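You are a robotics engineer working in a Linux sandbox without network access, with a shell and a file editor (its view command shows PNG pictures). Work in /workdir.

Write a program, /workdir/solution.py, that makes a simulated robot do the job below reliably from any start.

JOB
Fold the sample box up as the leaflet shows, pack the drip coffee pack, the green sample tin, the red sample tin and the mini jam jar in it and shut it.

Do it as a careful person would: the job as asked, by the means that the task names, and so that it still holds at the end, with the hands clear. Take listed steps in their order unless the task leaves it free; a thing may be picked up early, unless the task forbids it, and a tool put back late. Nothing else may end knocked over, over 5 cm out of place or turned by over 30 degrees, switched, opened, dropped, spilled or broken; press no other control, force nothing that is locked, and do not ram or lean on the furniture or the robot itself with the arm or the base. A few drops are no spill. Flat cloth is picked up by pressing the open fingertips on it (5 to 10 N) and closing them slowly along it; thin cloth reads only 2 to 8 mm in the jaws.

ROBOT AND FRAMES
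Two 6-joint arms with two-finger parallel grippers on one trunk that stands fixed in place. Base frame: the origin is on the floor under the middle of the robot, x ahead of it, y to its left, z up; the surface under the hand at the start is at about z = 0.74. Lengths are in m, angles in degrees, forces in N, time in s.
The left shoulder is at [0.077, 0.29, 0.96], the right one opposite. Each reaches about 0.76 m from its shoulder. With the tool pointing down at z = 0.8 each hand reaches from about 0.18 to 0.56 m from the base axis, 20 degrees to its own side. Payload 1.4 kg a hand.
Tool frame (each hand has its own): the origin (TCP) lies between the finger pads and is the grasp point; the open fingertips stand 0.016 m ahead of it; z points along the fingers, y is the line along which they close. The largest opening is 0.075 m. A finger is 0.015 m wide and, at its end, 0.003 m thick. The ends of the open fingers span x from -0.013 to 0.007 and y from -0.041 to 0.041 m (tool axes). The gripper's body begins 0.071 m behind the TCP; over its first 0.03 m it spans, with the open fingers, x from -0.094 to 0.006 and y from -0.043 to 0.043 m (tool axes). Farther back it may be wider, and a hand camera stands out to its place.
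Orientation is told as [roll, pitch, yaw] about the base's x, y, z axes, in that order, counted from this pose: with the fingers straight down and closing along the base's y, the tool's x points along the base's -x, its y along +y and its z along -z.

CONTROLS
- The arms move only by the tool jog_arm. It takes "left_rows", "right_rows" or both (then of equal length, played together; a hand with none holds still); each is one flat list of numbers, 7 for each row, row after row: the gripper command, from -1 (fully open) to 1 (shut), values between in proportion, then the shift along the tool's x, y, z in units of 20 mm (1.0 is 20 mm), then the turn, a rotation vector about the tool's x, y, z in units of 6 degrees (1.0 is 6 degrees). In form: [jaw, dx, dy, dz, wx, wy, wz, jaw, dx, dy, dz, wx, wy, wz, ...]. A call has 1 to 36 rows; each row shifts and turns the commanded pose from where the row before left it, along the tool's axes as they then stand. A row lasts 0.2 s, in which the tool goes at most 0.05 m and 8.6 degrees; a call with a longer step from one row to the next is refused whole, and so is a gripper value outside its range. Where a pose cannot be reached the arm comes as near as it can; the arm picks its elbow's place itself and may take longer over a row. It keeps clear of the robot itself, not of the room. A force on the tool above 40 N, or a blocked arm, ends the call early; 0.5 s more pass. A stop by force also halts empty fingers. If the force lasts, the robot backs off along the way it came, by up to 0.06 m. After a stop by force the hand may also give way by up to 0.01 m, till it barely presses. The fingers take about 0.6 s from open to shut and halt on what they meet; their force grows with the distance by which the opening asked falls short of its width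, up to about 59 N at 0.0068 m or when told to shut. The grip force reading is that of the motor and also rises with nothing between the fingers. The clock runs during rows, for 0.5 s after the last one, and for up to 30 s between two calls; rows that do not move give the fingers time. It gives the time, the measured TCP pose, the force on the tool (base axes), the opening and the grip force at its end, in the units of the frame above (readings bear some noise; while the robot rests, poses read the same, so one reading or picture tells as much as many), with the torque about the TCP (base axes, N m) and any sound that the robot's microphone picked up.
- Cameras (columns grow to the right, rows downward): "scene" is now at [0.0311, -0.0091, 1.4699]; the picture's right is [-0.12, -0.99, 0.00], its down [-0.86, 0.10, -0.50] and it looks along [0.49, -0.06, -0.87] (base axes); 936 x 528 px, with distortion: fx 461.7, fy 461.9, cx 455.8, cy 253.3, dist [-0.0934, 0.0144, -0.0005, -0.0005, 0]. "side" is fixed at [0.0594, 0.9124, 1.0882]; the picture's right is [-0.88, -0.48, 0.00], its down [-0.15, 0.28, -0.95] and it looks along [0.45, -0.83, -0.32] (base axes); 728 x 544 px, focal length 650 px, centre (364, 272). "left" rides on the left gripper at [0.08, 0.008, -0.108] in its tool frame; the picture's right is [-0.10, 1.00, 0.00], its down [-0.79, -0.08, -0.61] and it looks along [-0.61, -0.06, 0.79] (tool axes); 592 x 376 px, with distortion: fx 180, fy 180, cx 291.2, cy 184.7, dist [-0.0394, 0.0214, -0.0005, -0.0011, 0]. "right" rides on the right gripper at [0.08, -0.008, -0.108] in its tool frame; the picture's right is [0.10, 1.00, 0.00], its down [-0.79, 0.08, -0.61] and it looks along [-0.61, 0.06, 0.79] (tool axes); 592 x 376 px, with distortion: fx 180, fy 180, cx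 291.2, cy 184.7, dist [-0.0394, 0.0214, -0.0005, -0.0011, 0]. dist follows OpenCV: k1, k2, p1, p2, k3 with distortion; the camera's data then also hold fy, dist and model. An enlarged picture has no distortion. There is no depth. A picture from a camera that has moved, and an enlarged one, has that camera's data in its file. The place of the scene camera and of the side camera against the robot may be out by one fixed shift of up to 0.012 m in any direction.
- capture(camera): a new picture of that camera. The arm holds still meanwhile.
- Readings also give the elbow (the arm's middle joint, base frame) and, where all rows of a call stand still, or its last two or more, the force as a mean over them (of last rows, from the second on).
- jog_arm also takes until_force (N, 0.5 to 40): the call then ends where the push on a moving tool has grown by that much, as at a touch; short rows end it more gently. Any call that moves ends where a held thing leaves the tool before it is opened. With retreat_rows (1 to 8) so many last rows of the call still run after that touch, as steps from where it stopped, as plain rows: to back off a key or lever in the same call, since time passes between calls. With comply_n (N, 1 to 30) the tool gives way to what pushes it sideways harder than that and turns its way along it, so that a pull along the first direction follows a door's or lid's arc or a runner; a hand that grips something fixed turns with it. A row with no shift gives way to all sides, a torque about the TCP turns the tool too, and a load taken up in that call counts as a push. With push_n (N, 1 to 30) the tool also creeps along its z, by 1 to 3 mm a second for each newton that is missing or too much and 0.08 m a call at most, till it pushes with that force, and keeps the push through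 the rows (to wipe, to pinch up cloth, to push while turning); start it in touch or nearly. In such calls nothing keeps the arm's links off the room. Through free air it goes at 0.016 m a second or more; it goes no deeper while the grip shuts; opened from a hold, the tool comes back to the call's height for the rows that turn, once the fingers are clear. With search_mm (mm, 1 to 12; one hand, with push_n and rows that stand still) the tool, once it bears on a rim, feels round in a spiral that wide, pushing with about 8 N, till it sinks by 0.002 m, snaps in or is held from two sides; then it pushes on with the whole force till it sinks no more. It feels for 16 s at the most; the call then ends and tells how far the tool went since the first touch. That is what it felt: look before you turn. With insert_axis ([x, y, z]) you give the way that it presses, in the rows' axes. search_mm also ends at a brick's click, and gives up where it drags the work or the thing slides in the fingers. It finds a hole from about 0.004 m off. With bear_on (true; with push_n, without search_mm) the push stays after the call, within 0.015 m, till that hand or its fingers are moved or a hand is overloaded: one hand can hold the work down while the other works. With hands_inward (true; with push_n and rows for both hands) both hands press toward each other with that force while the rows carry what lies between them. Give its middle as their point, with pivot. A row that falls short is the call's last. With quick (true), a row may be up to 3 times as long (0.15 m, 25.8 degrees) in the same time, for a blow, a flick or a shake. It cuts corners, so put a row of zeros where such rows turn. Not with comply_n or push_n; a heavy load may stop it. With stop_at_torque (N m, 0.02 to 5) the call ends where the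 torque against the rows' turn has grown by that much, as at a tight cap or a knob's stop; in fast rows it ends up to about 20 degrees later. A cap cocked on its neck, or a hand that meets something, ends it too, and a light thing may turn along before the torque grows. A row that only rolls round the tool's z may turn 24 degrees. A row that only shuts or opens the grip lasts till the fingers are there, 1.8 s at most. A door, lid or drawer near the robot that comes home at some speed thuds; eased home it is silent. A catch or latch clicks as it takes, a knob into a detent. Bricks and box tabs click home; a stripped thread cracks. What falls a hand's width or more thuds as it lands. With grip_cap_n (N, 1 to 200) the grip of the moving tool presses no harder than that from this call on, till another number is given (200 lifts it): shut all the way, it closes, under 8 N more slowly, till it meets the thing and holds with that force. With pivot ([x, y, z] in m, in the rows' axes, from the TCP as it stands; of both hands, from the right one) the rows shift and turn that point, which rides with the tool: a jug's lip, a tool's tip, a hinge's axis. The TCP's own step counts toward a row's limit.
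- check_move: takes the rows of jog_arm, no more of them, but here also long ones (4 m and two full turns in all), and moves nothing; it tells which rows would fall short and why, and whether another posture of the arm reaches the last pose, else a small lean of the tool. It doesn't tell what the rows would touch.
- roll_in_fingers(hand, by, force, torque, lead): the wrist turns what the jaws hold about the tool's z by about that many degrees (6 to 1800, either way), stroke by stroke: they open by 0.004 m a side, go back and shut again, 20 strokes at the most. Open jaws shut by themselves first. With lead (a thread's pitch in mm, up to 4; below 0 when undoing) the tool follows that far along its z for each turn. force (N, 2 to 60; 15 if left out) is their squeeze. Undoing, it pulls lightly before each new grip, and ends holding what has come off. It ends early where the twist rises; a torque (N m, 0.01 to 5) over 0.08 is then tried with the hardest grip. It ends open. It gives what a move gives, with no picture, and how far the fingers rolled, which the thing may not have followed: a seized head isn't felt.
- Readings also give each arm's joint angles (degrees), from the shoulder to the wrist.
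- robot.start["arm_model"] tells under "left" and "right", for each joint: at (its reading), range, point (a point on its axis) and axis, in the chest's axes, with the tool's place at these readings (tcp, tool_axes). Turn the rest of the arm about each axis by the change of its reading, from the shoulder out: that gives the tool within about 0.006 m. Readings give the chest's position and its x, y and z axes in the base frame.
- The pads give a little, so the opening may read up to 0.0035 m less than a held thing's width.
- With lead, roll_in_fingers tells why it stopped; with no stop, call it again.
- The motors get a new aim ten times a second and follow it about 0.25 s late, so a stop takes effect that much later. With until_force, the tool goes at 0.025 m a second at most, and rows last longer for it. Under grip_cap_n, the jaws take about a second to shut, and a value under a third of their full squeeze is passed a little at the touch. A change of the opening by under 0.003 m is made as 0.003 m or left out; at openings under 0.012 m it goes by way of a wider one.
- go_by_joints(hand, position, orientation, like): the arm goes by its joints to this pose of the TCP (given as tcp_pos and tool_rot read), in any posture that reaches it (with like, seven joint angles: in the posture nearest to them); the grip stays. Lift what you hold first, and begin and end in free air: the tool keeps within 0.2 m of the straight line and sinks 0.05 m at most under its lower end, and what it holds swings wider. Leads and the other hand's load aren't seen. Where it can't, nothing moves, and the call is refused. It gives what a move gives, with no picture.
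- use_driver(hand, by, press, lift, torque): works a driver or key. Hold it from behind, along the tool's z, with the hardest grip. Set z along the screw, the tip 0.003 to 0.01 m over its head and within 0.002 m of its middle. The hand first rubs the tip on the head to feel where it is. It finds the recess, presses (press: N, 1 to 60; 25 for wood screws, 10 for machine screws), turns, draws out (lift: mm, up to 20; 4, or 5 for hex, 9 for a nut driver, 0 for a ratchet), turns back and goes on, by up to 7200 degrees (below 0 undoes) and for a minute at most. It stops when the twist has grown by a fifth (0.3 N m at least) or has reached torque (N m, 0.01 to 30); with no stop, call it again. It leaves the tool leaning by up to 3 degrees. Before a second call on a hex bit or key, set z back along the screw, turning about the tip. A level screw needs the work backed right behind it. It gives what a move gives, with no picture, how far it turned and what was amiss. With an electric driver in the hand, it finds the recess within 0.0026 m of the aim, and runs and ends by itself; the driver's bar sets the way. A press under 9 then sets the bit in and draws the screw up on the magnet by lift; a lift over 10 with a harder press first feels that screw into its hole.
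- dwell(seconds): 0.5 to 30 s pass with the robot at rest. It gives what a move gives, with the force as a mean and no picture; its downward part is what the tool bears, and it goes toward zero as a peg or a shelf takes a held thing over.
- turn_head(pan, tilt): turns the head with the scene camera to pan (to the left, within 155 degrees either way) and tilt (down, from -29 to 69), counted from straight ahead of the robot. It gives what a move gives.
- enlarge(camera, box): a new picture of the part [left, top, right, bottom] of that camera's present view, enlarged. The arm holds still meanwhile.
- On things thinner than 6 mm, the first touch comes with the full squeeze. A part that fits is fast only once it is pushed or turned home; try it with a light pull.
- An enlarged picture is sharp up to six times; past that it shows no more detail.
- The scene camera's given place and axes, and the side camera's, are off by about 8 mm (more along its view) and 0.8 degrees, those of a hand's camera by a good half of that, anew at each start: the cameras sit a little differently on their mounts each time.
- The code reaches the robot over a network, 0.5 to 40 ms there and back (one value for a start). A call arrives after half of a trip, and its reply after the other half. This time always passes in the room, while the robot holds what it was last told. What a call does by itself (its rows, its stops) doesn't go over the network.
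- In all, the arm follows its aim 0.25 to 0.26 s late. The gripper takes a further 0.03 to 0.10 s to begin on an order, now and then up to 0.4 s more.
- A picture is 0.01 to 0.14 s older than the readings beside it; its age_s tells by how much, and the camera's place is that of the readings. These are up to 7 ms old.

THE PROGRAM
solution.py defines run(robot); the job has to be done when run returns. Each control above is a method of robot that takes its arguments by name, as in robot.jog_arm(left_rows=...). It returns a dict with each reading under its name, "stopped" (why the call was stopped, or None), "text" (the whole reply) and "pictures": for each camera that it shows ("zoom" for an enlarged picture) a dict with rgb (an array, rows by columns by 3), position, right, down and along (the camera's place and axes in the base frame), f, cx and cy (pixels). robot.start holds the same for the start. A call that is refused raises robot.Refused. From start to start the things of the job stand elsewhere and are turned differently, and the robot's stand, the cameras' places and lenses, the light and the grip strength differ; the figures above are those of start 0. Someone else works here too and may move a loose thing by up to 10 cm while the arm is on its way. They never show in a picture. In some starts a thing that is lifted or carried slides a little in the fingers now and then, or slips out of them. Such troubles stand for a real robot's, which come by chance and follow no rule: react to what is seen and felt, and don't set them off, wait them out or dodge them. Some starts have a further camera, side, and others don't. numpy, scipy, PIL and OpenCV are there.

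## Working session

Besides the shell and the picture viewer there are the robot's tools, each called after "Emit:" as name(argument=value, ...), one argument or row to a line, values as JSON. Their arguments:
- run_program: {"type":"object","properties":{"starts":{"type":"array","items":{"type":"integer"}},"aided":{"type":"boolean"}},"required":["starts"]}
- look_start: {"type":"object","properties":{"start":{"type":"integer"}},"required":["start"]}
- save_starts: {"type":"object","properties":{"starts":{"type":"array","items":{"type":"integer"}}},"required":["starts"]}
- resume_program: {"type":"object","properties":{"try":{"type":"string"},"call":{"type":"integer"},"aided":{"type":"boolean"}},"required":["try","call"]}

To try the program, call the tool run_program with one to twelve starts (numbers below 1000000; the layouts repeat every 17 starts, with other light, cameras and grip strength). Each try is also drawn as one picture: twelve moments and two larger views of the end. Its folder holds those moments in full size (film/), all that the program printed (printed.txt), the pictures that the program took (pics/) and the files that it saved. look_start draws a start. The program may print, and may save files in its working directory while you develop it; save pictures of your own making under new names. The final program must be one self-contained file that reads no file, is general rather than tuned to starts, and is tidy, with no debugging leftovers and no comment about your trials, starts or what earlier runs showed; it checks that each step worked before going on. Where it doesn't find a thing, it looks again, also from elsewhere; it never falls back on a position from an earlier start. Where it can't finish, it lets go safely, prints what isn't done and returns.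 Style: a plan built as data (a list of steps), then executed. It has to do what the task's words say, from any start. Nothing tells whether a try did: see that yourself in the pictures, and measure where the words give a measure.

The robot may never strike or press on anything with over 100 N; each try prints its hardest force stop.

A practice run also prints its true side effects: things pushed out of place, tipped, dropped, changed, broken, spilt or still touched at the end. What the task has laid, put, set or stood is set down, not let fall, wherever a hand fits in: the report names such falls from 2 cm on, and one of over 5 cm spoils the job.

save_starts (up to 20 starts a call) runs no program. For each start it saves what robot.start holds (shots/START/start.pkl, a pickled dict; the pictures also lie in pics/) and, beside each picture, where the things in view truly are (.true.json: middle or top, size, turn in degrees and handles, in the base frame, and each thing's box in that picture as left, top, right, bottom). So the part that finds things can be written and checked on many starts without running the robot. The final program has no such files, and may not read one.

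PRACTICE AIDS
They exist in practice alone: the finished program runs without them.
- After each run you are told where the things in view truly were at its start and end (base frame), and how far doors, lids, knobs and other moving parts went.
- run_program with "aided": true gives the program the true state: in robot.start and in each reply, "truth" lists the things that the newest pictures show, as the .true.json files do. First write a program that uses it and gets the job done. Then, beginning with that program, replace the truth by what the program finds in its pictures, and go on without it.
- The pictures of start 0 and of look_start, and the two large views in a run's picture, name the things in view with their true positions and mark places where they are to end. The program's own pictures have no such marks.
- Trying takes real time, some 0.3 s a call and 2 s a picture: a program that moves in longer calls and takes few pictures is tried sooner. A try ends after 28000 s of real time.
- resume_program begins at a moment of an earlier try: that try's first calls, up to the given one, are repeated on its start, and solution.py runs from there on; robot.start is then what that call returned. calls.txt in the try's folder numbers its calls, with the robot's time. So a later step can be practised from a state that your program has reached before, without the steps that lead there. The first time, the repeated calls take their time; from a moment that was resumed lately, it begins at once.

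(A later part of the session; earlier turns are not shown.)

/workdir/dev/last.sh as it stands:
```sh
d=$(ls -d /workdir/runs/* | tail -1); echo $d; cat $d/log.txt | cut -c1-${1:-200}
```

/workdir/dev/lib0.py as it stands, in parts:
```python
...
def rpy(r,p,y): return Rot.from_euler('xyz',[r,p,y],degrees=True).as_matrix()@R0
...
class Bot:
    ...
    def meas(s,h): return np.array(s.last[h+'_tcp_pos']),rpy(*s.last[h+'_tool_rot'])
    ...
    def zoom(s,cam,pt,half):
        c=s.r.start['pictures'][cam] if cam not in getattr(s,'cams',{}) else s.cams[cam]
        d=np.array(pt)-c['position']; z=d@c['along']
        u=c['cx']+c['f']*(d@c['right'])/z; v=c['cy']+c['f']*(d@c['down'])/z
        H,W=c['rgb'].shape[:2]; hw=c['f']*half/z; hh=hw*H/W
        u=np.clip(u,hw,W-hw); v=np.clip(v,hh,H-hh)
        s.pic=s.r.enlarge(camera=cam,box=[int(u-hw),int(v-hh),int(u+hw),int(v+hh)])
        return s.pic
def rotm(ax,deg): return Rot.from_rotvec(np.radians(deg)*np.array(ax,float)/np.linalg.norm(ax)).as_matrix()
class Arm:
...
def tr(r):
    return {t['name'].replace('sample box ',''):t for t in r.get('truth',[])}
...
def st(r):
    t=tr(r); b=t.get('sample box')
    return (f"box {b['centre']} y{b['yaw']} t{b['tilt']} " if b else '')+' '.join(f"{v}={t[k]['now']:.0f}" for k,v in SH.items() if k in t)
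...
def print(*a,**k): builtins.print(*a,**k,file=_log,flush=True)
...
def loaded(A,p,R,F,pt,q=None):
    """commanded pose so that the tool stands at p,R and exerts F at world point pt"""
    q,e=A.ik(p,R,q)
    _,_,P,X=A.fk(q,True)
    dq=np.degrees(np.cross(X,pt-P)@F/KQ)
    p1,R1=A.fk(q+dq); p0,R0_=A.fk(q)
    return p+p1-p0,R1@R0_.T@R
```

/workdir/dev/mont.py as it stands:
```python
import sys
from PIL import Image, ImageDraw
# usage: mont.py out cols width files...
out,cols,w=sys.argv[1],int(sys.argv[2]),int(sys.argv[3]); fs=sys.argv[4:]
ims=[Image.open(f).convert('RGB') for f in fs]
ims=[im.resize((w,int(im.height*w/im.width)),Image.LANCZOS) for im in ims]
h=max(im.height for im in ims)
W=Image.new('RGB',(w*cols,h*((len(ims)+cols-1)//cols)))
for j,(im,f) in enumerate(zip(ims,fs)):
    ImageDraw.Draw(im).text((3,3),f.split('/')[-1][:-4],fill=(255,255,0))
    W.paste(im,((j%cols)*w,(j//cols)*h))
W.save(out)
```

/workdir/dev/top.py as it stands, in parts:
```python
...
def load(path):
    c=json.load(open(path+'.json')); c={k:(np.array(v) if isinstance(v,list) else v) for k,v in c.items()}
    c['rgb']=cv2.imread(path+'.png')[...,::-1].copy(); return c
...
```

```bash
cd /workdir; d=$(ls -d runs/* | tail -1); sh dev/last.sh | sed 's/ [LR]Fe=.*//'; python3 dev/mont.py m.png 3 500 $d/pics/0*_zoom.png
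```

```text
/workdir/runs/015_start16
box [0.33, 0.201, 0.741] y-4.0 t0 L=0 R=0
above [75.8 23.3] [150.7  20.8] [0.2, 0.5, 0.1] 0.0749 0.2 box [0.33, 0.201, 0.741] y-4.0 t0 L=0 R=0
press [71.6  2.8] [146.4  -0.7] [1.1, -0.5, 6.1] 0.0749 0.2 box [0.33, 0.201, 0.741] y-4.0 t0 L=-0 R=0
press [69.6  1.6] [144.3  -3.5] [1.0, -1.2, 25.2] 0.0749 0.1 box [0.33, 0.201, 0.741] y-4.0 t0 L=-0 R=0
shut [69.5  2.6] [131.6  -3.3] [1.0, -1.2, 26.9] 0.0623 14.2 box [0.33, 0.201, 0.741] y-4.0 t0 L=-0 R=0
2 [69.8  1.6] [131.6   3.8] [1.0, -1.4, 25.1] 0.0619 11.7 box [0.33, 0.201, 0.741] y-4.0 t0 L=-0 R=10
6 [68.2  0.5] [129.5   6.3] [1.6, 0.3, 24.7] 0.0616 9.8 box [0.33, 0.201, 0.741] y-4.0 t0 L=-0 R=14
10 [67.8 -0.6] [128.2   9.7] [0.6, -0.3, 24.6] 0.0612 15.7 box [0.33, 0.201, 0.741] y-4.0 t0 L=-0 R=20
15 [67.3 -1.8] [125.7  13.4] [0.1, -0.7, 23.3] 0.0604 11.8 box [0.33, 0.201, 0.741] y-4.0 t0 L=-0 R=26
20 [70.3 -2.4] [103.7   8.9] [-0.7, 0.9, 19.2] 0.0353 0.0 box [0.328, 0.201, 0.741] y-4.0 t0 L=0 R=10
open [72.8 -1. ] [140.2  30.7] [2.0, -0.1, 8.4] 0.0745 0.0 box [0.329, 0.201, 0.741] y-4.0 t0 L=0 R=10
box [0.328, 0.201, 0.741] y-4.0 t0 L=0 R=10
```

View /workdir/m.png

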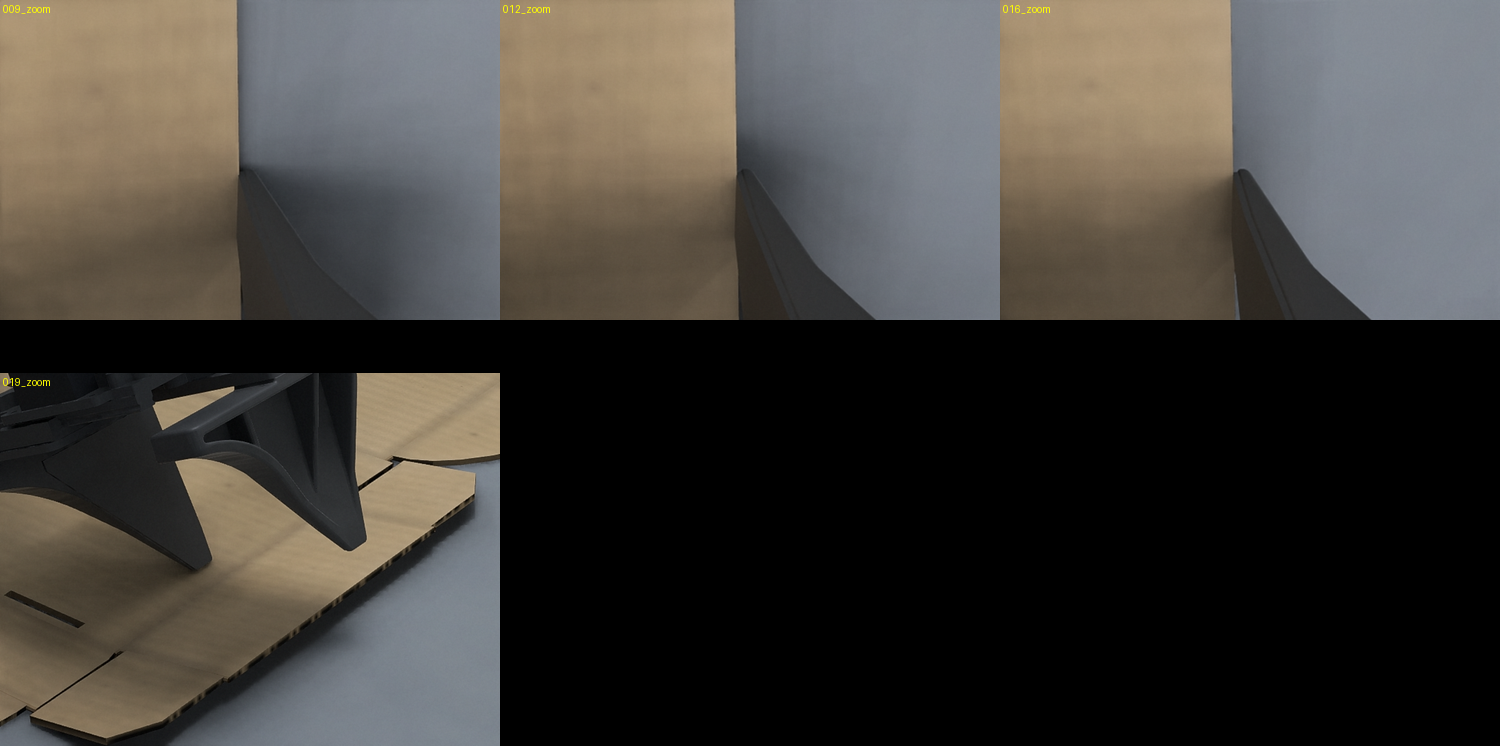

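```bash
cd /workdir; ls; ls dev runs; cat dev/lib0.py; echo ------; sed -n '/^def run/,$p' solution.py
```

```text
dev
log.txt
m.png
m0.png
m1.png
m2.png
pics
runs
shots
solution.py
start0
dev:
fitk.py
geom0.py
last.sh
lib0.py
mont.py
top.py

runs:
002_start0
003_start1
004_start12
005_start12
006_start4
007_start4
008_start4
009_start4
010_start4
011_start4
012_start16
013_start16
014_start16
015_start16
import numpy as np, json, time, pickle
from scipy.spatial.transform import Rotation as Rot
np.set_printoptions(precision=4,suppress=True,linewidth=200)
R0=np.diag([-1.,1,-1])
def rpy(r,p,y): return Rot.from_euler('xyz',[r,p,y],degrees=True).as_matrix()@R0
def torpy(R): return Rot.from_matrix(R@R0.T).as_euler('xyz',degrees=True)
class Bot:
    def __init__(s,robot):
        s.r=robot; s.last=robot.start; s.rec=[]
        s.cmd={h:s.meas(h) for h in ('left','right')}
        s.jaw={h:1-2*min(s.last[h+'_opening'],0.075)/0.075 for h in ('left','right')}
    def meas(s,h): return np.array(s.last[h+'_tcp_pos']),rpy(*s.last[h+'_tool_rot'])
    def rows(s,h,wps,step=0.02,turn=6):
        p,R=s.cmd[h]; out=[]; jaw=s.jaw[h]
        for w in wps:
            p1=np.array(w[0],float) if w[0] is not None else p; R1=w[1] if w[1] is not None else R
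            j1=w[2] if len(w)>2 and w[2] is not None else jaw
            rv=Rot.from_matrix(R.T@R1).as_rotvec()
            n=max(1,int(np.ceil(max(np.linalg.norm(p1-p)/step,np.degrees(np.linalg.norm(rv))/turn))))
            if len(w)>3: n=max(n,w[3])
            d=(p1-p)/n
            for k in range(n):
                out.append([float(np.clip(j1,-1,1))]+list(R.T@d/0.02)+list(np.degrees(rv/n)/6))
                R=R@Rot.from_rotvec(rv/n).as_matrix()
            p=p1;R=R1;jaw=j1
        s.cmd[h]=(p,R); s.jaw[h]=jaw
        return out
    def go(s,left=None,right=None,step=0.03,turn=8,**kw):
        rows={h:s.rows(h,w,step,turn) for h,w in (('left',left),('right',right)) if w}
        n=max(len(v) for v in rows.values())
        for h,v in rows.items(): v+= [[v[-1][0],0,0,0,0,0,0]]*(n-len(v))
        for i in range(0,n,36):
            s.last=s.r.jog_arm(**{h+'_rows':[float(x) for r in v[i:i+36] for x in r] for h,v in rows.items()},**kw)
            odd={k:v for k,v in s.last.items() if ('reach' in k or 'sound' in k or 'heard' in k or k=='stopped') and v}
            if odd: print('   !!',odd)
            if i+36>=n and not odd:
                s.rec.append((dict(s.cmd),{k:v for k,v in s.last.items() if k!='pictures'})); pickle.dump(s.rec,open('rec.pkl','wb'))
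            if s.last['stopped'] or any('reach' in k for k in odd):
                for h in rows: s.cmd[h]=s.meas(h)
                break
        return s.last
    def rep(s,h,tag=''):
        p,R=s.meas(h); pc,Rc=s.cmd[h]
        print(tag,h,'p',p,'err',np.round((p-pc)*1000,1),'rot err',np.round(np.degrees(Rot.from_matrix(R@Rc.T).as_rotvec()),1),'F',s.last[h+'_wrist_force'],'open',s.last[h+'_opening'],s.last[h+'_grasp_force'])
    def zoom(s,cam,pt,half):
        c=s.r.start['pictures'][cam] if cam not in getattr(s,'cams',{}) else s.cams[cam]
        d=np.array(pt)-c['position']; z=d@c['along']
        u=c['cx']+c['f']*(d@c['right'])/z; v=c['cy']+c['f']*(d@c['down'])/z
        H,W=c['rgb'].shape[:2]; hw=c['f']*half/z; hh=hw*H/W
        u=np.clip(u,hw,W-hw); v=np.clip(v,hh,H-hh)
        s.pic=s.r.enlarge(camera=cam,box=[int(u-hw),int(v-hh),int(u+hw),int(v+hh)])
        return s.pic
def rotm(ax,deg): return Rot.from_rotvec(np.radians(deg)*np.array(ax,float)/np.linalg.norm(ax)).as_matrix()
class Arm:
    def __init__(s,start,h):
        m=start['arm_model'][h]; k=[0,1,3,4,5,6]
        s.at=np.array(m['at'])[k]; s.lim=np.array(m['range'])[k]
        s.pt=np.array(m['point'])[k]+start['chest position']; s.ax=np.array(m['axis'])[k]; s.ax/=np.linalg.norm(s.ax,axis=1)[:,None]
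        s.p0=np.array(m['tcp'])+start['chest position']; s.R0=Rot.from_matrix(np.array(m['tool_axes']).T).as_matrix()
    def fk(s,q,full=False):
        R=np.eye(3); t=np.zeros(3); P=[];A=[]
        Q=Rot.from_rotvec(np.radians(q-s.at)[:,None]*s.ax).as_matrix()
        for i in range(6):
            P.append(R@s.pt[i]+t); A.append(R@s.ax[i])
            t=t+R@(s.pt[i]-Q[i]@s.pt[i]); R=R@Q[i]
        p=R@s.p0+t
        return (p,R@s.R0,np.array(P),np.array(A)) if full else (p,R@s.R0)
    def ik(s,p,R,q=None,it=60):
        q=np.array(s.at if q is None else q,float)
        for _ in range(it):
            p1,R1,P,A=s.fk(q,True)
            e=np.r_[p-p1,0.2*Rot.from_matrix(R@R1.T).as_rotvec()]
            if np.linalg.norm(e)<1e-4: break
            J=np.r_[np.cross(A,p1-P).T,0.2*A.T]
            dq=np.degrees(np.linalg.solve(J.T@J+1e-4*np.eye(6),J.T@e))
            q=np.clip(q+dq*min(1,25/np.abs(dq).max()),s.lim[:,0],s.lim[:,1])
        return q,np.linalg.norm(e)
def tr(r):
    return {t['name'].replace('sample box ',''):t for t in r.get('truth',[])}
SH={'left side':'L','right side':'R','left front ear':'LFe','right front ear':'RFe','left back ear':'LBe','right back ear':'RBe','front wall':'F','wall top':'T','inner wall':'I','back wall':'B','lid':'Lid','lid flap':'Fl','left lid wing':'LW','right lid wing':'RW'}
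def st(r):
    t=tr(r); b=t.get('sample box')
    return (f"box {b['centre']} y{b['yaw']} t{b['tilt']} " if b else '')+' '.join(f"{v}={t[k]['now']:.0f}" for k,v in SH.items() if k in t)
import builtins
_log=open('log.txt','w')
def print(*a,**k): builtins.print(*a,**k,file=_log,flush=True)
KQ=np.array([80,80,80,12,12,11.])
def loaded(A,p,R,F,pt,q=None):
    """commanded pose so that the tool stands at p,R and exerts F at world point pt"""
    q,e=A.ik(p,R,q)
    _,_,P,X=A.fk(q,True)
    dq=np.degrees(np.cross(X,pt-P)@F/KQ)
    p1,R1=A.fk(q+dq); p0,R0_=A.fk(q)
    return p+p1-p0,R1@R0_.T@R
------
def run(robot):
    b=Bot(robot); print(st(robot.start)); A={h:Arm(robot.start,h) for h in ('left','right')}
    t=tr(robot.start)['sample box']; c=np.array(t['centre']); c[2]=0.74; Rb=rotm([0,0,1],t['yaw'])
    W=lambda x,y,z: c+Rb@np.array([x,y,z])
    b.go(right=[([0.3,-0.3,0.95],None)])
    h='left'
    jaw=lambda w:1-2*w/0.075
    off=np.zeros(3)
    def at(x,z,phi,w,N):
        # inner tip at box (x,0,z), roll phi
        R=Rb@rotm([0,1,0],-phi)@rpy(0,0,-90); P=W(x,0,z)+off
        return loaded(A[h],P-R@np.array([0,-w/2,0.016]),R,np.array([0,0,-N]),P if phi>0 else P+R@[0,w/2,0])+(jaw(w),)
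    def now():
        p,R=b.meas(h); w=b.last[h+'_opening']
        return [np.round(1000*(Rb.T@(p+R@[0,s*w/2,0.016]-c-off))[[0,2]],1) for s in(-1,1)]
    def go(w,tag,**k):
        b.go(left=w+[(None,None,None,2)],step=0.01,turn=4,**k); print(tag,*now(),b.last[h+'_wrist_force'],b.last[h+'_opening'],b.last[h+'_grasp_force'],st(b.last))
    go([at(0.075,0.1,-2,0.075,0),at(0.075,0.02,-2,0.075,0)],'above')
    go([at(0.075,0.003,-2,0.075,5)],'press')
    go([at(0.08,0.003,-2,0.075,26)],'press'); off[2]=now()[0][1]/1000-0.003
    go([(None,None,1,8)],'shut',grip_cap_n=14)
    robot.enlarge(camera='left',box=[280,135,380,198])
    for phi in (2,6,10,15,20,25,30,36,42):
        x=now()[0][0]/1000; w=b.last[h+'_opening']
        if w<0.04: break
        go([at(x,0.003,phi,w,26)[:2]],phi)
        if phi in(6,15,30): robot.enlarge(camera='left',box=[280,135,380,198])
    go([at(x,0.003,phi,0.075,14)],'open')
    b.zoom('side',W(0.1,0,0.02),0.1)
    print(st(robot.dwell(seconds=5)))
```

View /workdir/start0/pics/000_scene.png

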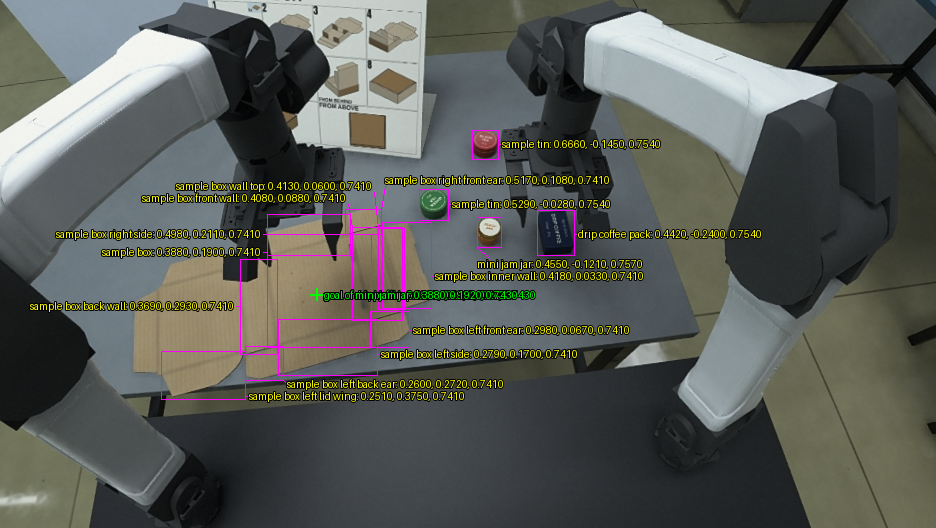

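```bash
cd /workdir; ls runs/003_start1/pics runs/002_start0/pics; python -c "
import json
t=json.load(open('shots/16/pics/000_scene.true.json'))
print(type(t))
for x in (t if isinstance(t,list) else t['things']): print(x)
"; cat dev/geom0.py; cat dev/top.py
```

```text
runs/002_start0/pics:
000_left.json
000_left.png
000_right.json
000_right.png
000_scene.json
000_scene.png
000_side.json
000_side.png
001_zoom.json
001_zoom.png
002_zoom.json
002_zoom.png
003_zoom.json
003_zoom.png
004_zoom.json
004_zoom.png
005_zoom.json
005_zoom.png
008_scene.json
008_scene.png
009_zoom.json
009_zoom.png
010_zoom.json
010_zoom.png

runs/003_start1/pics:
000_left.json
000_left.png
000_right.json
000_right.png
000_scene.json
000_scene.png
000_side.json
000_side.png
002_zoom.json
002_zoom.png
003_zoom.json
003_zoom.png
006_zoom.json
006_zoom.png
007_zoom.json
007_zoom.png
009_zoom.json
009_zoom.png
010_zoom.json
010_zoom.png
012_zoom.json
012_zoom.png
013_zoom.json
013_zoom.png
015_left.json
015_left.png
016_zoom.json
016_zoom.png
018_left.json
018_left.png
019_zoom.json
019_zoom.png
<class 'dict'>
{'name': 'sample box', 'centre': [0.33, 0.201, 0.741], 'size': [0.173, 0.158, 0.003], 'yaw': -4.0, 'tilt': 0, 'foot_top_z': [0.74, 0.743], 'box': [306, 223, 438, 345]}
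{'name': 'drip coffee pack', 'centre': [0.34, -0.142, 0.754], 'size': [0.076, 0.05, 0.028], 'yaw': -177.0, 'tilt': 0, 'foot_top_z': [0.74, 0.768], 'box': [576, 283, 614, 341]}
{'name': 'sample box inside', 'top': [0.33, 0.202, 0.743], 'size': [0.146, 0.121], 'yaw': -4.0}
{'name': 'sample tin', 'centre': [0.522, -0.167, 0.754], 'size': [0.052, 0.052, 0.029], 'yaw': -86.0, 'tilt': 0, 'foot_top_z': [0.74, 0.769]}
{'name': 'sample tin', 'centre': [0.384, -0.055, 0.754], 'size': [0.052, 0.052, 0.029], 'yaw': 156.0, 'tilt': 0, 'foot_top_z': [0.74, 0.769], 'box': [524, 257, 560, 294]}
{'name': 'mini jam jar', 'centre': [0.549, 0.052, 0.757], 'size': [0.043, 0.043, 0.034], 'yaw': 116.0, 'tilt': 0, 'foot_top_z': [0.74, 0.774], 'box': [492, 165, 505, 194]}
{'name': 'sample box inner wall', 'centre': [0.319, 0.04, 0.741], 'handles': [[0.318, 0.024, 0.741]], 'moves': 'turns', 'axis': [-1.0, 0.07, 0.0], 'pivot': [0.321, 0.065, 0.741], 'now': -0.0, 'shut_open': [90.0, 0.0], 'box': [442, 255, 499, 359]}
{'name': 'sample box wall top', 'centre': [0.321, 0.068, 0.741], 'moves': 'turns', 'axis': [-1.0, 0.07, 0.0], 'pivot': [0.321, 0.072, 0.741], 'now': -0.0, 'shut_open': [90.0, 0.0], 'box': [438, 255, 471, 353]}
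{'name': 'sample box left front ear', 'centre': [0.211, 0.103, 0.741], 'handles': [[0.22, 0.08, 0.741]], 'moves': 'turns', 'axis': [-1.0, 0.07, 0.0], 'pivot': [0.213, 0.132, 0.741], 'now': -0.0, 'shut_open': [90.0, 0.0], 'box': [392, 346, 441, 381]}
{'name': 'sample box front wall', 'centre': [0.323, 0.097, 0.741], 'moves': 'turns', 'axis': [-1.0, 0.07, 0.0], 'pivot': [0.324, 0.122, 0.741], 'now': -0.0, 'shut_open': [90.0, 0.0], 'box': [405, 246, 465, 355]}
{'name': 'sample box left side', 'centre': [0.218, 0.208, 0.741], 'moves': 'turns', 'axis': [0.07, 1.0, 0.0], 'pivot': [0.243, 0.206, 0.741], 'now': 0.0, 'shut_open': [90.0, 0.0], 'box': [294, 317, 403, 374]}
{'name': 'sample box right front ear', 'centre': [0.434, 0.088, 0.741], 'handles': [[0.428, 0.066, 0.741]], 'moves': 'turns', 'axis': [-1.0, 0.07, 0.0], 'pivot': [0.437, 0.118, 0.741], 'now': -0.0, 'shut_open': [90.0, 0.0], 'box': [437, 223, 460, 249]}
{'name': 'sample box right side', 'centre': [0.441, 0.193, 0.741], 'moves': 'turns', 'axis': [-0.07, -1.0, 0.0], 'pivot': [0.416, 0.195, 0.741], 'now': 0.0, 'shut_open': [90.0, 0.0], 'box': [348, 222, 442, 245]}
{'name': 'sample box left back ear', 'centre': [0.225, 0.311, 0.741], 'handles': [[0.237, 0.332, 0.741]], 'moves': 'turns', 'axis': [1.0, -0.07, 0.0], 'pivot': [0.223, 0.284, 0.741], 'now': 0.0, 'shut_open': [90.0, 0.0], 'box': [263, 310, 307, 347]}
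{'name': 'sample box back wall', 'centre': [0.337, 0.305, 0.741], 'moves': 'turns', 'axis': [1.0, -0.07, 0.0], 'pivot': [0.335, 0.28, 0.741], 'now': -0.0, 'shut_open': [90.0, 0.0], 'box': [275, 216, 347, 318]}
{'name': 'sample box right back ear', 'centre': [0.448, 0.297, 0.741], 'handles': [[0.445, 0.318, 0.741]], 'moves': 'turns', 'axis': [1.0, -0.07, 0.0], 'pivot': [0.447, 0.269, 0.741], 'now': 0.0, 'shut_open': [90.0, 0.0], 'box': [318, 196, 350, 223]}
import json,numpy as np,collections
acc=collections.defaultdict(list)
for i in range(17):
    d={}
    for c in ['scene','left','right','side']:
        for x in json.load(open(f'shots/{i}/pics/000_{c}.true.json'))['things']: d[x['name']]=x
    b=d['sample box']; c=np.array(b['centre'][:2]); 
    a=np.radians(b['yaw'])
    R=np.array([[np.cos(a),-np.sin(a)],[np.sin(a),np.cos(a)]])
    for n,x in d.items():
        if 'pivot' in x:
            row=list(R.T@(np.array(x['pivot'][:2])-c))+list(R.T@(np.array(x['centre'][:2])-c))
            if 'handles' in x: row+=list(R.T@(np.array(x['handles'][0][:2])-c))
            acc[n].append(row)
np.set_printoptions(precision=1,suppress=True)
for n,v in acc.items(): print(n,len(v),np.mean(v,0)*1000)
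import numpy as np,cv2,pickle,json
def proj(c,P):
    d=np.asarray(P,float)-c['position']; z=d@np.array(c['along']); x=d@np.array(c['right'])/z; y=d@np.array(c['down'])/z
    if 'dist' in c:
        k1,k2,p1,p2,k3=c['dist']; r=x*x+y*y; g=1+k1*r+k2*r*r+k3*r**3
        x,y=x*g+2*p1*x*y+p2*(r+2*x*x), y*g+p1*(r+2*y*y)+2*p2*x*y
    return np.stack([c['cx']+c['f']*x,c['cy']+c.get('fy',c['f'])*y],-1)
def top(c,z=0.74,x=(0.0,0.95),y=(-0.6,0.8),res=0.003):
    X,Y=np.meshgrid(np.arange(x[1],x[0],-res),np.arange(y[1],y[0],-res),indexing='ij')
    uv=proj(c,np.stack([X,Y,0*X+z],-1)).astype(np.float32)
    im=cv2.remap(c['rgb'],uv[...,0],uv[...,1],cv2.INTER_LINEAR)
    return im
def load(path):
    c=json.load(open(path+'.json')); c={k:(np.array(v) if isinstance(v,list) else v) for k,v in c.items()}
    c['rgb']=cv2.imread(path+'.png')[...,::-1].copy(); return c
if __name__=='__main__':
    ims=[]
    for i in range(17):
        c=pickle.load(open(f'shots/{i}/start.pkl','rb'))['pictures']['scene']
        im=top(c).copy()
        for x in np.arange(0,0.95,0.1): cv2.line(im,(0,int((0.95-x)/0.003)),(999,int((0.95-x)/0.003)),(255,255,0) if abs(x-0.5)<.01 else (0,160,200),1)
        for y in np.arange(-0.6,0.8,0.1): cv2.line(im,(int((0.8-y)/0.003),0),(int((0.8-y)/0.003),999),(255,255,0) if abs(y)<.01 else (0,160,200),1)
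        cv2.putText(im,str(i),(5,25),0,0.9,(255,0,0),2); ims.append(im)
    ims+=[0*im]*3
    cv2.imwrite('m.png',np.vstack([np.hstack(ims[k*4:k*4+4]) for k in range(5)])[...,::-1])
```

```bash
cd /workdir; python dev/mont.py m.png 2 700 runs/002_start0/pics/001_zoom.png runs/002_start0/pics/002_zoom.png runs/002_start0/pics/003_zoom.png runs/002_start0/pics/009_zoom.png runs/002_start0/pics/010_zoom.png runs/002_start0/pics/004_zoom.png
```

```text
(no output)
```

View /workdir/m.png

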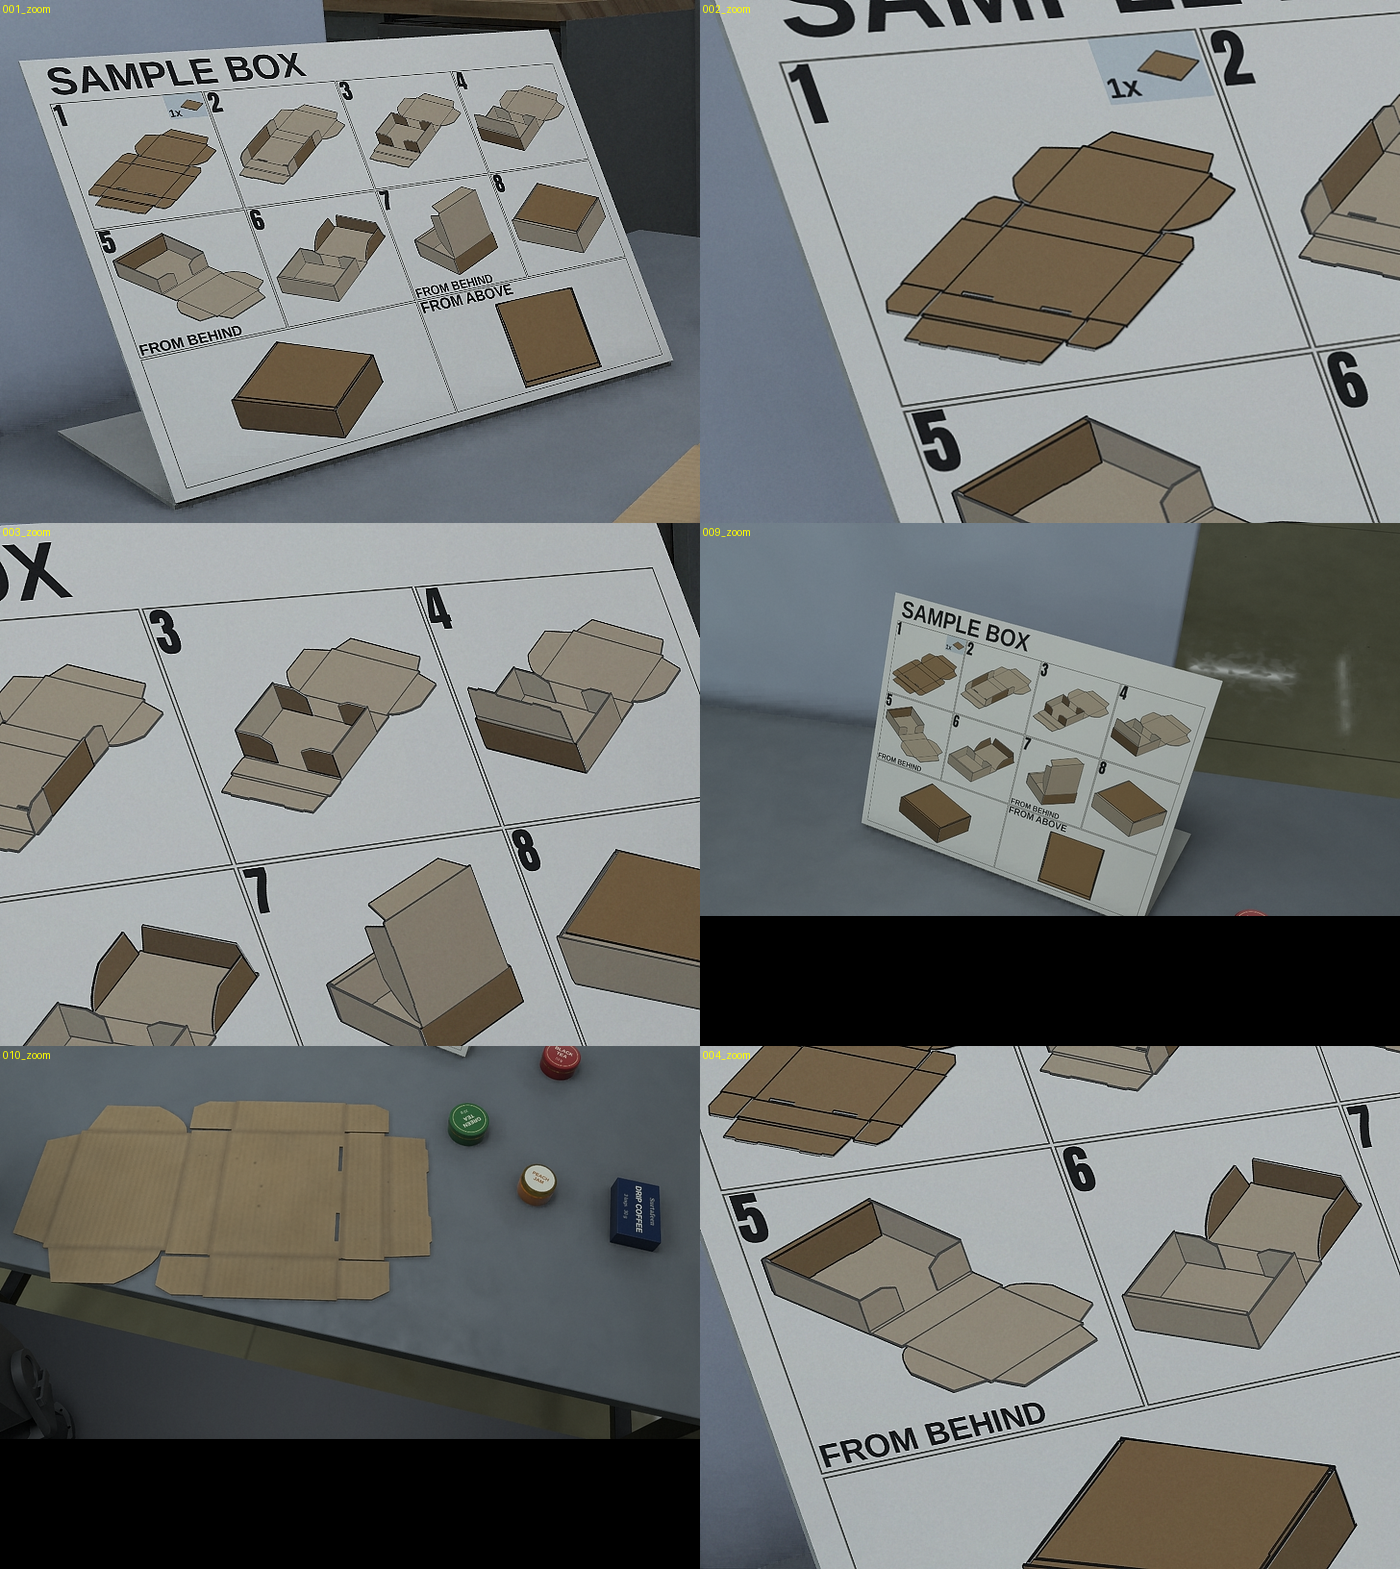

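```bash
cd /workdir; cat runs/015_start16/calls.txt | cut -c1-150; cat runs/015_start16/log.txt | cut -c1-260; ls runs/015_start16 runs/015_start16/film
```

```text
1 2.0 s jog_arm
2 9.7 s jog_arm
3 10.7 s jog_arm
4 12.2 s jog_arm
5 14.4 s jog_arm
6 21.7 s jog_arm
7 21.8 s enlarge
8 23.1 s jog_arm
9 24.4 s jog_arm
10 24.5 s enlarge
11 26.3 s jog_arm
12 27.7 s jog_arm
13 27.7 s enlarge
14 30.1 s jog_arm
15 32.0 s jog_arm
16 32.1 s enlarge
17 37.6 s dwell
box [0.33, 0.201, 0.741] y-4.0 t0 L=0 R=0 LFe=-0 RFe=-0 LBe=0 RBe=0 F=-0 T=-0 I=-0 B=-0
above [75.8 23.3] [150.7  20.8] [0.2, 0.5, 0.1] 0.0749 0.2 box [0.33, 0.201, 0.741] y-4.0 t0 L=0 R=0 RFe=-0 RBe=0 F=-0 T=-0 I=-0 B=-0 Lid=0 RW=0
press [71.6  2.8] [146.4  -0.7] [1.1, -0.5, 6.1] 0.0749 0.2 box [0.33, 0.201, 0.741] y-4.0 t0 L=-0 R=0 RFe=0 RBe=0 F=0 T=-0 I=-0 B=0 Lid=-0 RW=0
press [69.6  1.6] [144.3  -3.5] [1.0, -1.2, 25.2] 0.0749 0.1 box [0.33, 0.201, 0.741] y-4.0 t0 L=-0 R=0 RFe=0 RBe=0 F=0 T=-0 I=-0 B=0 Lid=-0 RW=0
shut [69.5  2.6] [131.6  -3.3] [1.0, -1.2, 26.9] 0.0623 14.2 box [0.33, 0.201, 0.741] y-4.0 t0 L=-0 R=0 RFe=0 RBe=0 F=0 T=-0 I=-0 B=0 Lid=-0 RW=0
2 [69.8  1.6] [131.6   3.8] [1.0, -1.4, 25.1] 0.0619 11.7 box [0.33, 0.201, 0.741] y-4.0 t0 L=-0 R=10 RFe=0 RBe=0 F=0 T=-0 I=-0 B=0 Lid=-0 RW=0
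6 [68.2  0.5] [129.5   6.3] [1.6, 0.3, 24.7] 0.0616 9.8 box [0.33, 0.201, 0.741] y-4.0 t0 L=-0 R=14 RFe=0 RBe=0 F=-0 T=-0 I=-0 B=0 Lid=-0 RW=0
10 [67.8 -0.6] [128.2   9.7] [0.6, -0.3, 24.6] 0.0612 15.7 box [0.33, 0.201, 0.741] y-4.0 t0 L=-0 R=20 RFe=0 RBe=0 F=0 T=-0 I=-0 B=0 Lid=-0 RW=0
15 [67.3 -1.8] [125.7  13.4] [0.1, -0.7, 23.3] 0.0604 11.8 box [0.33, 0.201, 0.741] y-4.0 t0 L=-0 R=26 RFe=0 RBe=0 F=0 T=-0 I=-0 B=0 Lid=-0 RW=0
20 [70.3 -2.4] [103.7   8.9] [-0.7, 0.9, 19.2] 0.0353 0.0 box [0.328, 0.201, 0.741] y-4.0 t0 L=0 R=10 LFe=0 RFe=0 RBe=0 F=0 T=-0 I=-0 B=0 RW=0
open [72.8 -1. ] [140.2  30.7] [2.0, -0.1, 8.4] 0.0745 0.0 box [0.329, 0.201, 0.741] y-4.0 t0 L=0 R=10 RFe=0 RBe=0 F=0 T=-0 I=-0 B=0 Lid=-0 RW=0
box [0.328, 0.201, 0.741] y-4.0 t0 L=0 R=10 RFe=0 RBe=0 F=0 T=-0 I=-0 B=0 Lid=-0 RW=0
runs/015_start16:
calls.txt
film
film.png
log.txt
pics
printed.txt
rec.pkl
solution.py

runs/015_start16/film:
00_0s.png
01_0s.png
02_10s.png
03_10s.png
04_22s.png
05_22s.png
06_28s.png
07_28s.png
08_38s.png
09_38s.png
10_38s.png
11_38s.png
```

```bash
cd /workdir; cat dev/lib0.py - > solution.py <<'E'
def run(robot):
    b=Bot(robot); print(st(robot.start)); A={h:Arm(robot.start,h) for h in ('left','right')}
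    t=tr(robot.start)['sample box']; c=np.array(t['centre']); c[2]=0.74; Rb=rotm([0,0,1],t['yaw'])
    W=lambda x,y,z: c+Rb@np.array([x,y,z])
    b.go(right=[([0.3,-0.3,0.95],None)])
    h='left'
    jaw=lambda w:1-2*w/0.075
    off=np.zeros(3)
    def at(x,z,phi,w,N):
        R=Rb@rotm([0,1,0],-phi)@rpy(0,0,-90); P=W(x,0,z)+off
        return loaded(A[h],P-R@np.array([0,-w/2,0.016]),R,np.array([0,0,-N]),P if phi>0 else P+R@[0,w/2,0])+(jaw(w),)
    def now():
        p,R=b.meas(h); w=b.last[h+'_opening']
        return [np.round(1000*(Rb.T@(p+R@[0,s*w/2,0.016]-c-off))[[0,2]],1) for s in(-1,1)]
    def go(w,tag,**k):
        b.go(left=w+[(None,None,None,2)],step=0.01,turn=4,**k); print(tag,*now(),b.last[h+'_wrist_force'],b.last[h+'_opening'],b.last[h+'_grasp_force'],st(b.last)[:60])
    go([at(0.075,0.1,-2,0.075,0),at(0.075,0.02,-2,0.075,0)],'above')
    go([at(0.075,0.003,-2,0.075,5)],'press')
    go([at(0.08,0.003,-2,0.075,26)],'press'); off[2]=now()[0][1]/1000-0.003
    x=now()[0][0]/1000
    def W_(): return b.last[h+'_opening']
    def stage(phis,ws=None):
        go([(None,None,1,6)],'shut',grip_cap_n=14)
        for phi in phis:
            go([at(x,0.003,phi,W_(),26)[:2]],phi)
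        robot.enlarge(camera='left',box=[200,100,420,240])
        p=at(x,0.003,phis[-1],0.075,26)
        go([p+(6,)],'open')
    stage((4,9,14))
    go([at(x,0.003,0,0.075,26)],'level')
    stage((8,16,24))
    go([at(x,0.003,0,0.075,26)],'level')
    stage((5,10,15,20))
    print(st(robot.dwell(seconds=5)))
    stage((25,30))
    print(st(robot.dwell(seconds=20)))
    b.zoom('side',W(0.1,0,0.02),0.1)
E
```

```text
(no output)
```

Emit:
run_program(
  starts=[16],
  aided=true,
)

```text
start 16: the program ran to its end; ended at 101 s after 34 calls; force stops 0; side effects: sb box is still touched; picture: runs/016_start16/film.png
truly, at the start (base frame, m): sample box middle [0.33, 0.201, 0.741], turned -4.0 degrees; drip coffee pack middle [0.34, -0.142, 0.754], turned -177.0 degrees; sample box inside top [0.33, 0.202, 0.743], turned -4.0 degrees; sample tin middle [0.522, -0.167, 0.754], turned -86.0 degrees; sample tin middle [0.384, -0.055, 0.754], turned 156.0 degrees; mini jam jar middle [0.549, 0.052, 0.757], turned 116.0 degrees; sample box inner wall middle [0.319, 0.04, 0.741], turned to -0.0 degrees (shut 90.0, open 0.0); sample box wall top middle [0.321, 0.068, 0.741], turned to -0.0 degrees (shut 90.0, open 0.0); sample box left front ear middle [0.211, 0.103, 0.741], turned to -0.0 degrees (shut 90.0, open 0.0); sample box front wall middle [0.323, 0.097, 0.741], turned to -0.0 degrees (shut 90.0, open 0.0); sample box left side middle [0.218, 0.208, 0.741], turned to 0.0 degrees (shut 90.0, open 0.0); sample box right front ear middle [0.434, 0.088, 0.741], turned to -0.0 degrees (shut 90.0, open 0.0); sample box right side middle [0.441, 0.193, 0.741], turned to 0.0 degrees (shut 90.0, open 0.0); sample box left back ear middle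 [0.225, 0.311, 0.741], turned to 0.0 degrees (shut 90.0, open 0.0); sample box back wall middle [0.337, 0.305, 0.741], turned to -0.0 degrees (shut 90.0, open 0.0); sample box right back ear middle [0.448, 0.297, 0.741], turned to 0.0 degrees (shut 90.0, open 0.0)
truly, at the end (base frame, m): sample box middle [0.314, 0.202, 0.741], turned -5.0 degrees; drip coffee pack middle [0.34, -0.142, 0.754], turned -177.0 degrees; sample box inside top [0.314, 0.204, 0.743], turned -5.0 degrees; sample tin middle [0.522, -0.167, 0.754], turned -86.0 degrees; sample tin middle [0.384, -0.055, 0.754], turned 156.0 degrees; mini jam jar middle [0.549, 0.052, 0.757], turned 116.0 degrees; sample box right side middle [0.424, 0.192, 0.746], turned to 10.3 degrees (shut 90.0, open 0.0); sample box right front ear middle [0.415, 0.088, 0.746], turned to -0.0 degrees (shut 90.0, open 0.0); sample box right back ear middle [0.433, 0.296, 0.746], turned to 0.0 degrees (shut 90.0, open 0.0); sample box front wall middle [0.305, 0.098, 0.742], turned to 0.1 degrees (shut 90.0, open 0.0); sample box back wall middle [0.323, 0.306, 0.741], turned to 0.0 degrees (shut 90.0, open 0.0); sample box wall top middle [0.302, 0.07, 0.742], turned to -0.0 degrees (shut 90.0, open 0.0); sample box inner wall middle [0.3, 0.042, 0.742], turned to -0.0 degrees (shut 90.0, open 0.0); sample box right lid wing middle [0.432, 0.399, 0.742], turned to 0.0 degrees (shut 90.0, open 0.0); sample box left side middle [0.202, 0.212, 0.742], turned to 0.0 degrees (shut 90.0, open 0.0); sample box lid middle [0.331, 0.405, 0.742], turned to -0.0 degrees (shut 90.0, open 0.0)
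truly, parts that move: sample box inner wall turns from 90 (shut) to 0 (open) degrees: -0 at the start, -0 to -0 on the way, -0 at the end; sample box wall top turns from 90 (shut) to 0 (open) degrees: -0 at the start, -0 to -0 on the way, -0 at the end; sample box left front ear turns from 90 (shut) to 0 (open) degrees: -0 at the start, -0 to 0.1 on the way, 0.1 at the end; sample box front wall turns from 90 (shut) to 0 (open) degrees: -0 at the start, -0 to 0.2 on the way, 0.1 at the end; sample box left side turns from 90 (shut) to 0 (open) degrees: 0 at the start, 0 to 0.1 on the way, 0 at the end; sample box right front ear turns from 90 (shut) to 0 (open) degrees: -0 at the start, -0 to -0 on the way, -0 at the end; sample box right side turns from 90 (shut) to 0 (open) degrees: 0 at the start, 0 to 27.8 on the way, 10.3 at the end; sample box left back ear turns from 90 (shut) to 0 (open) degrees: 0 at the start, 0 to 0 on the way, 0 at the end
```

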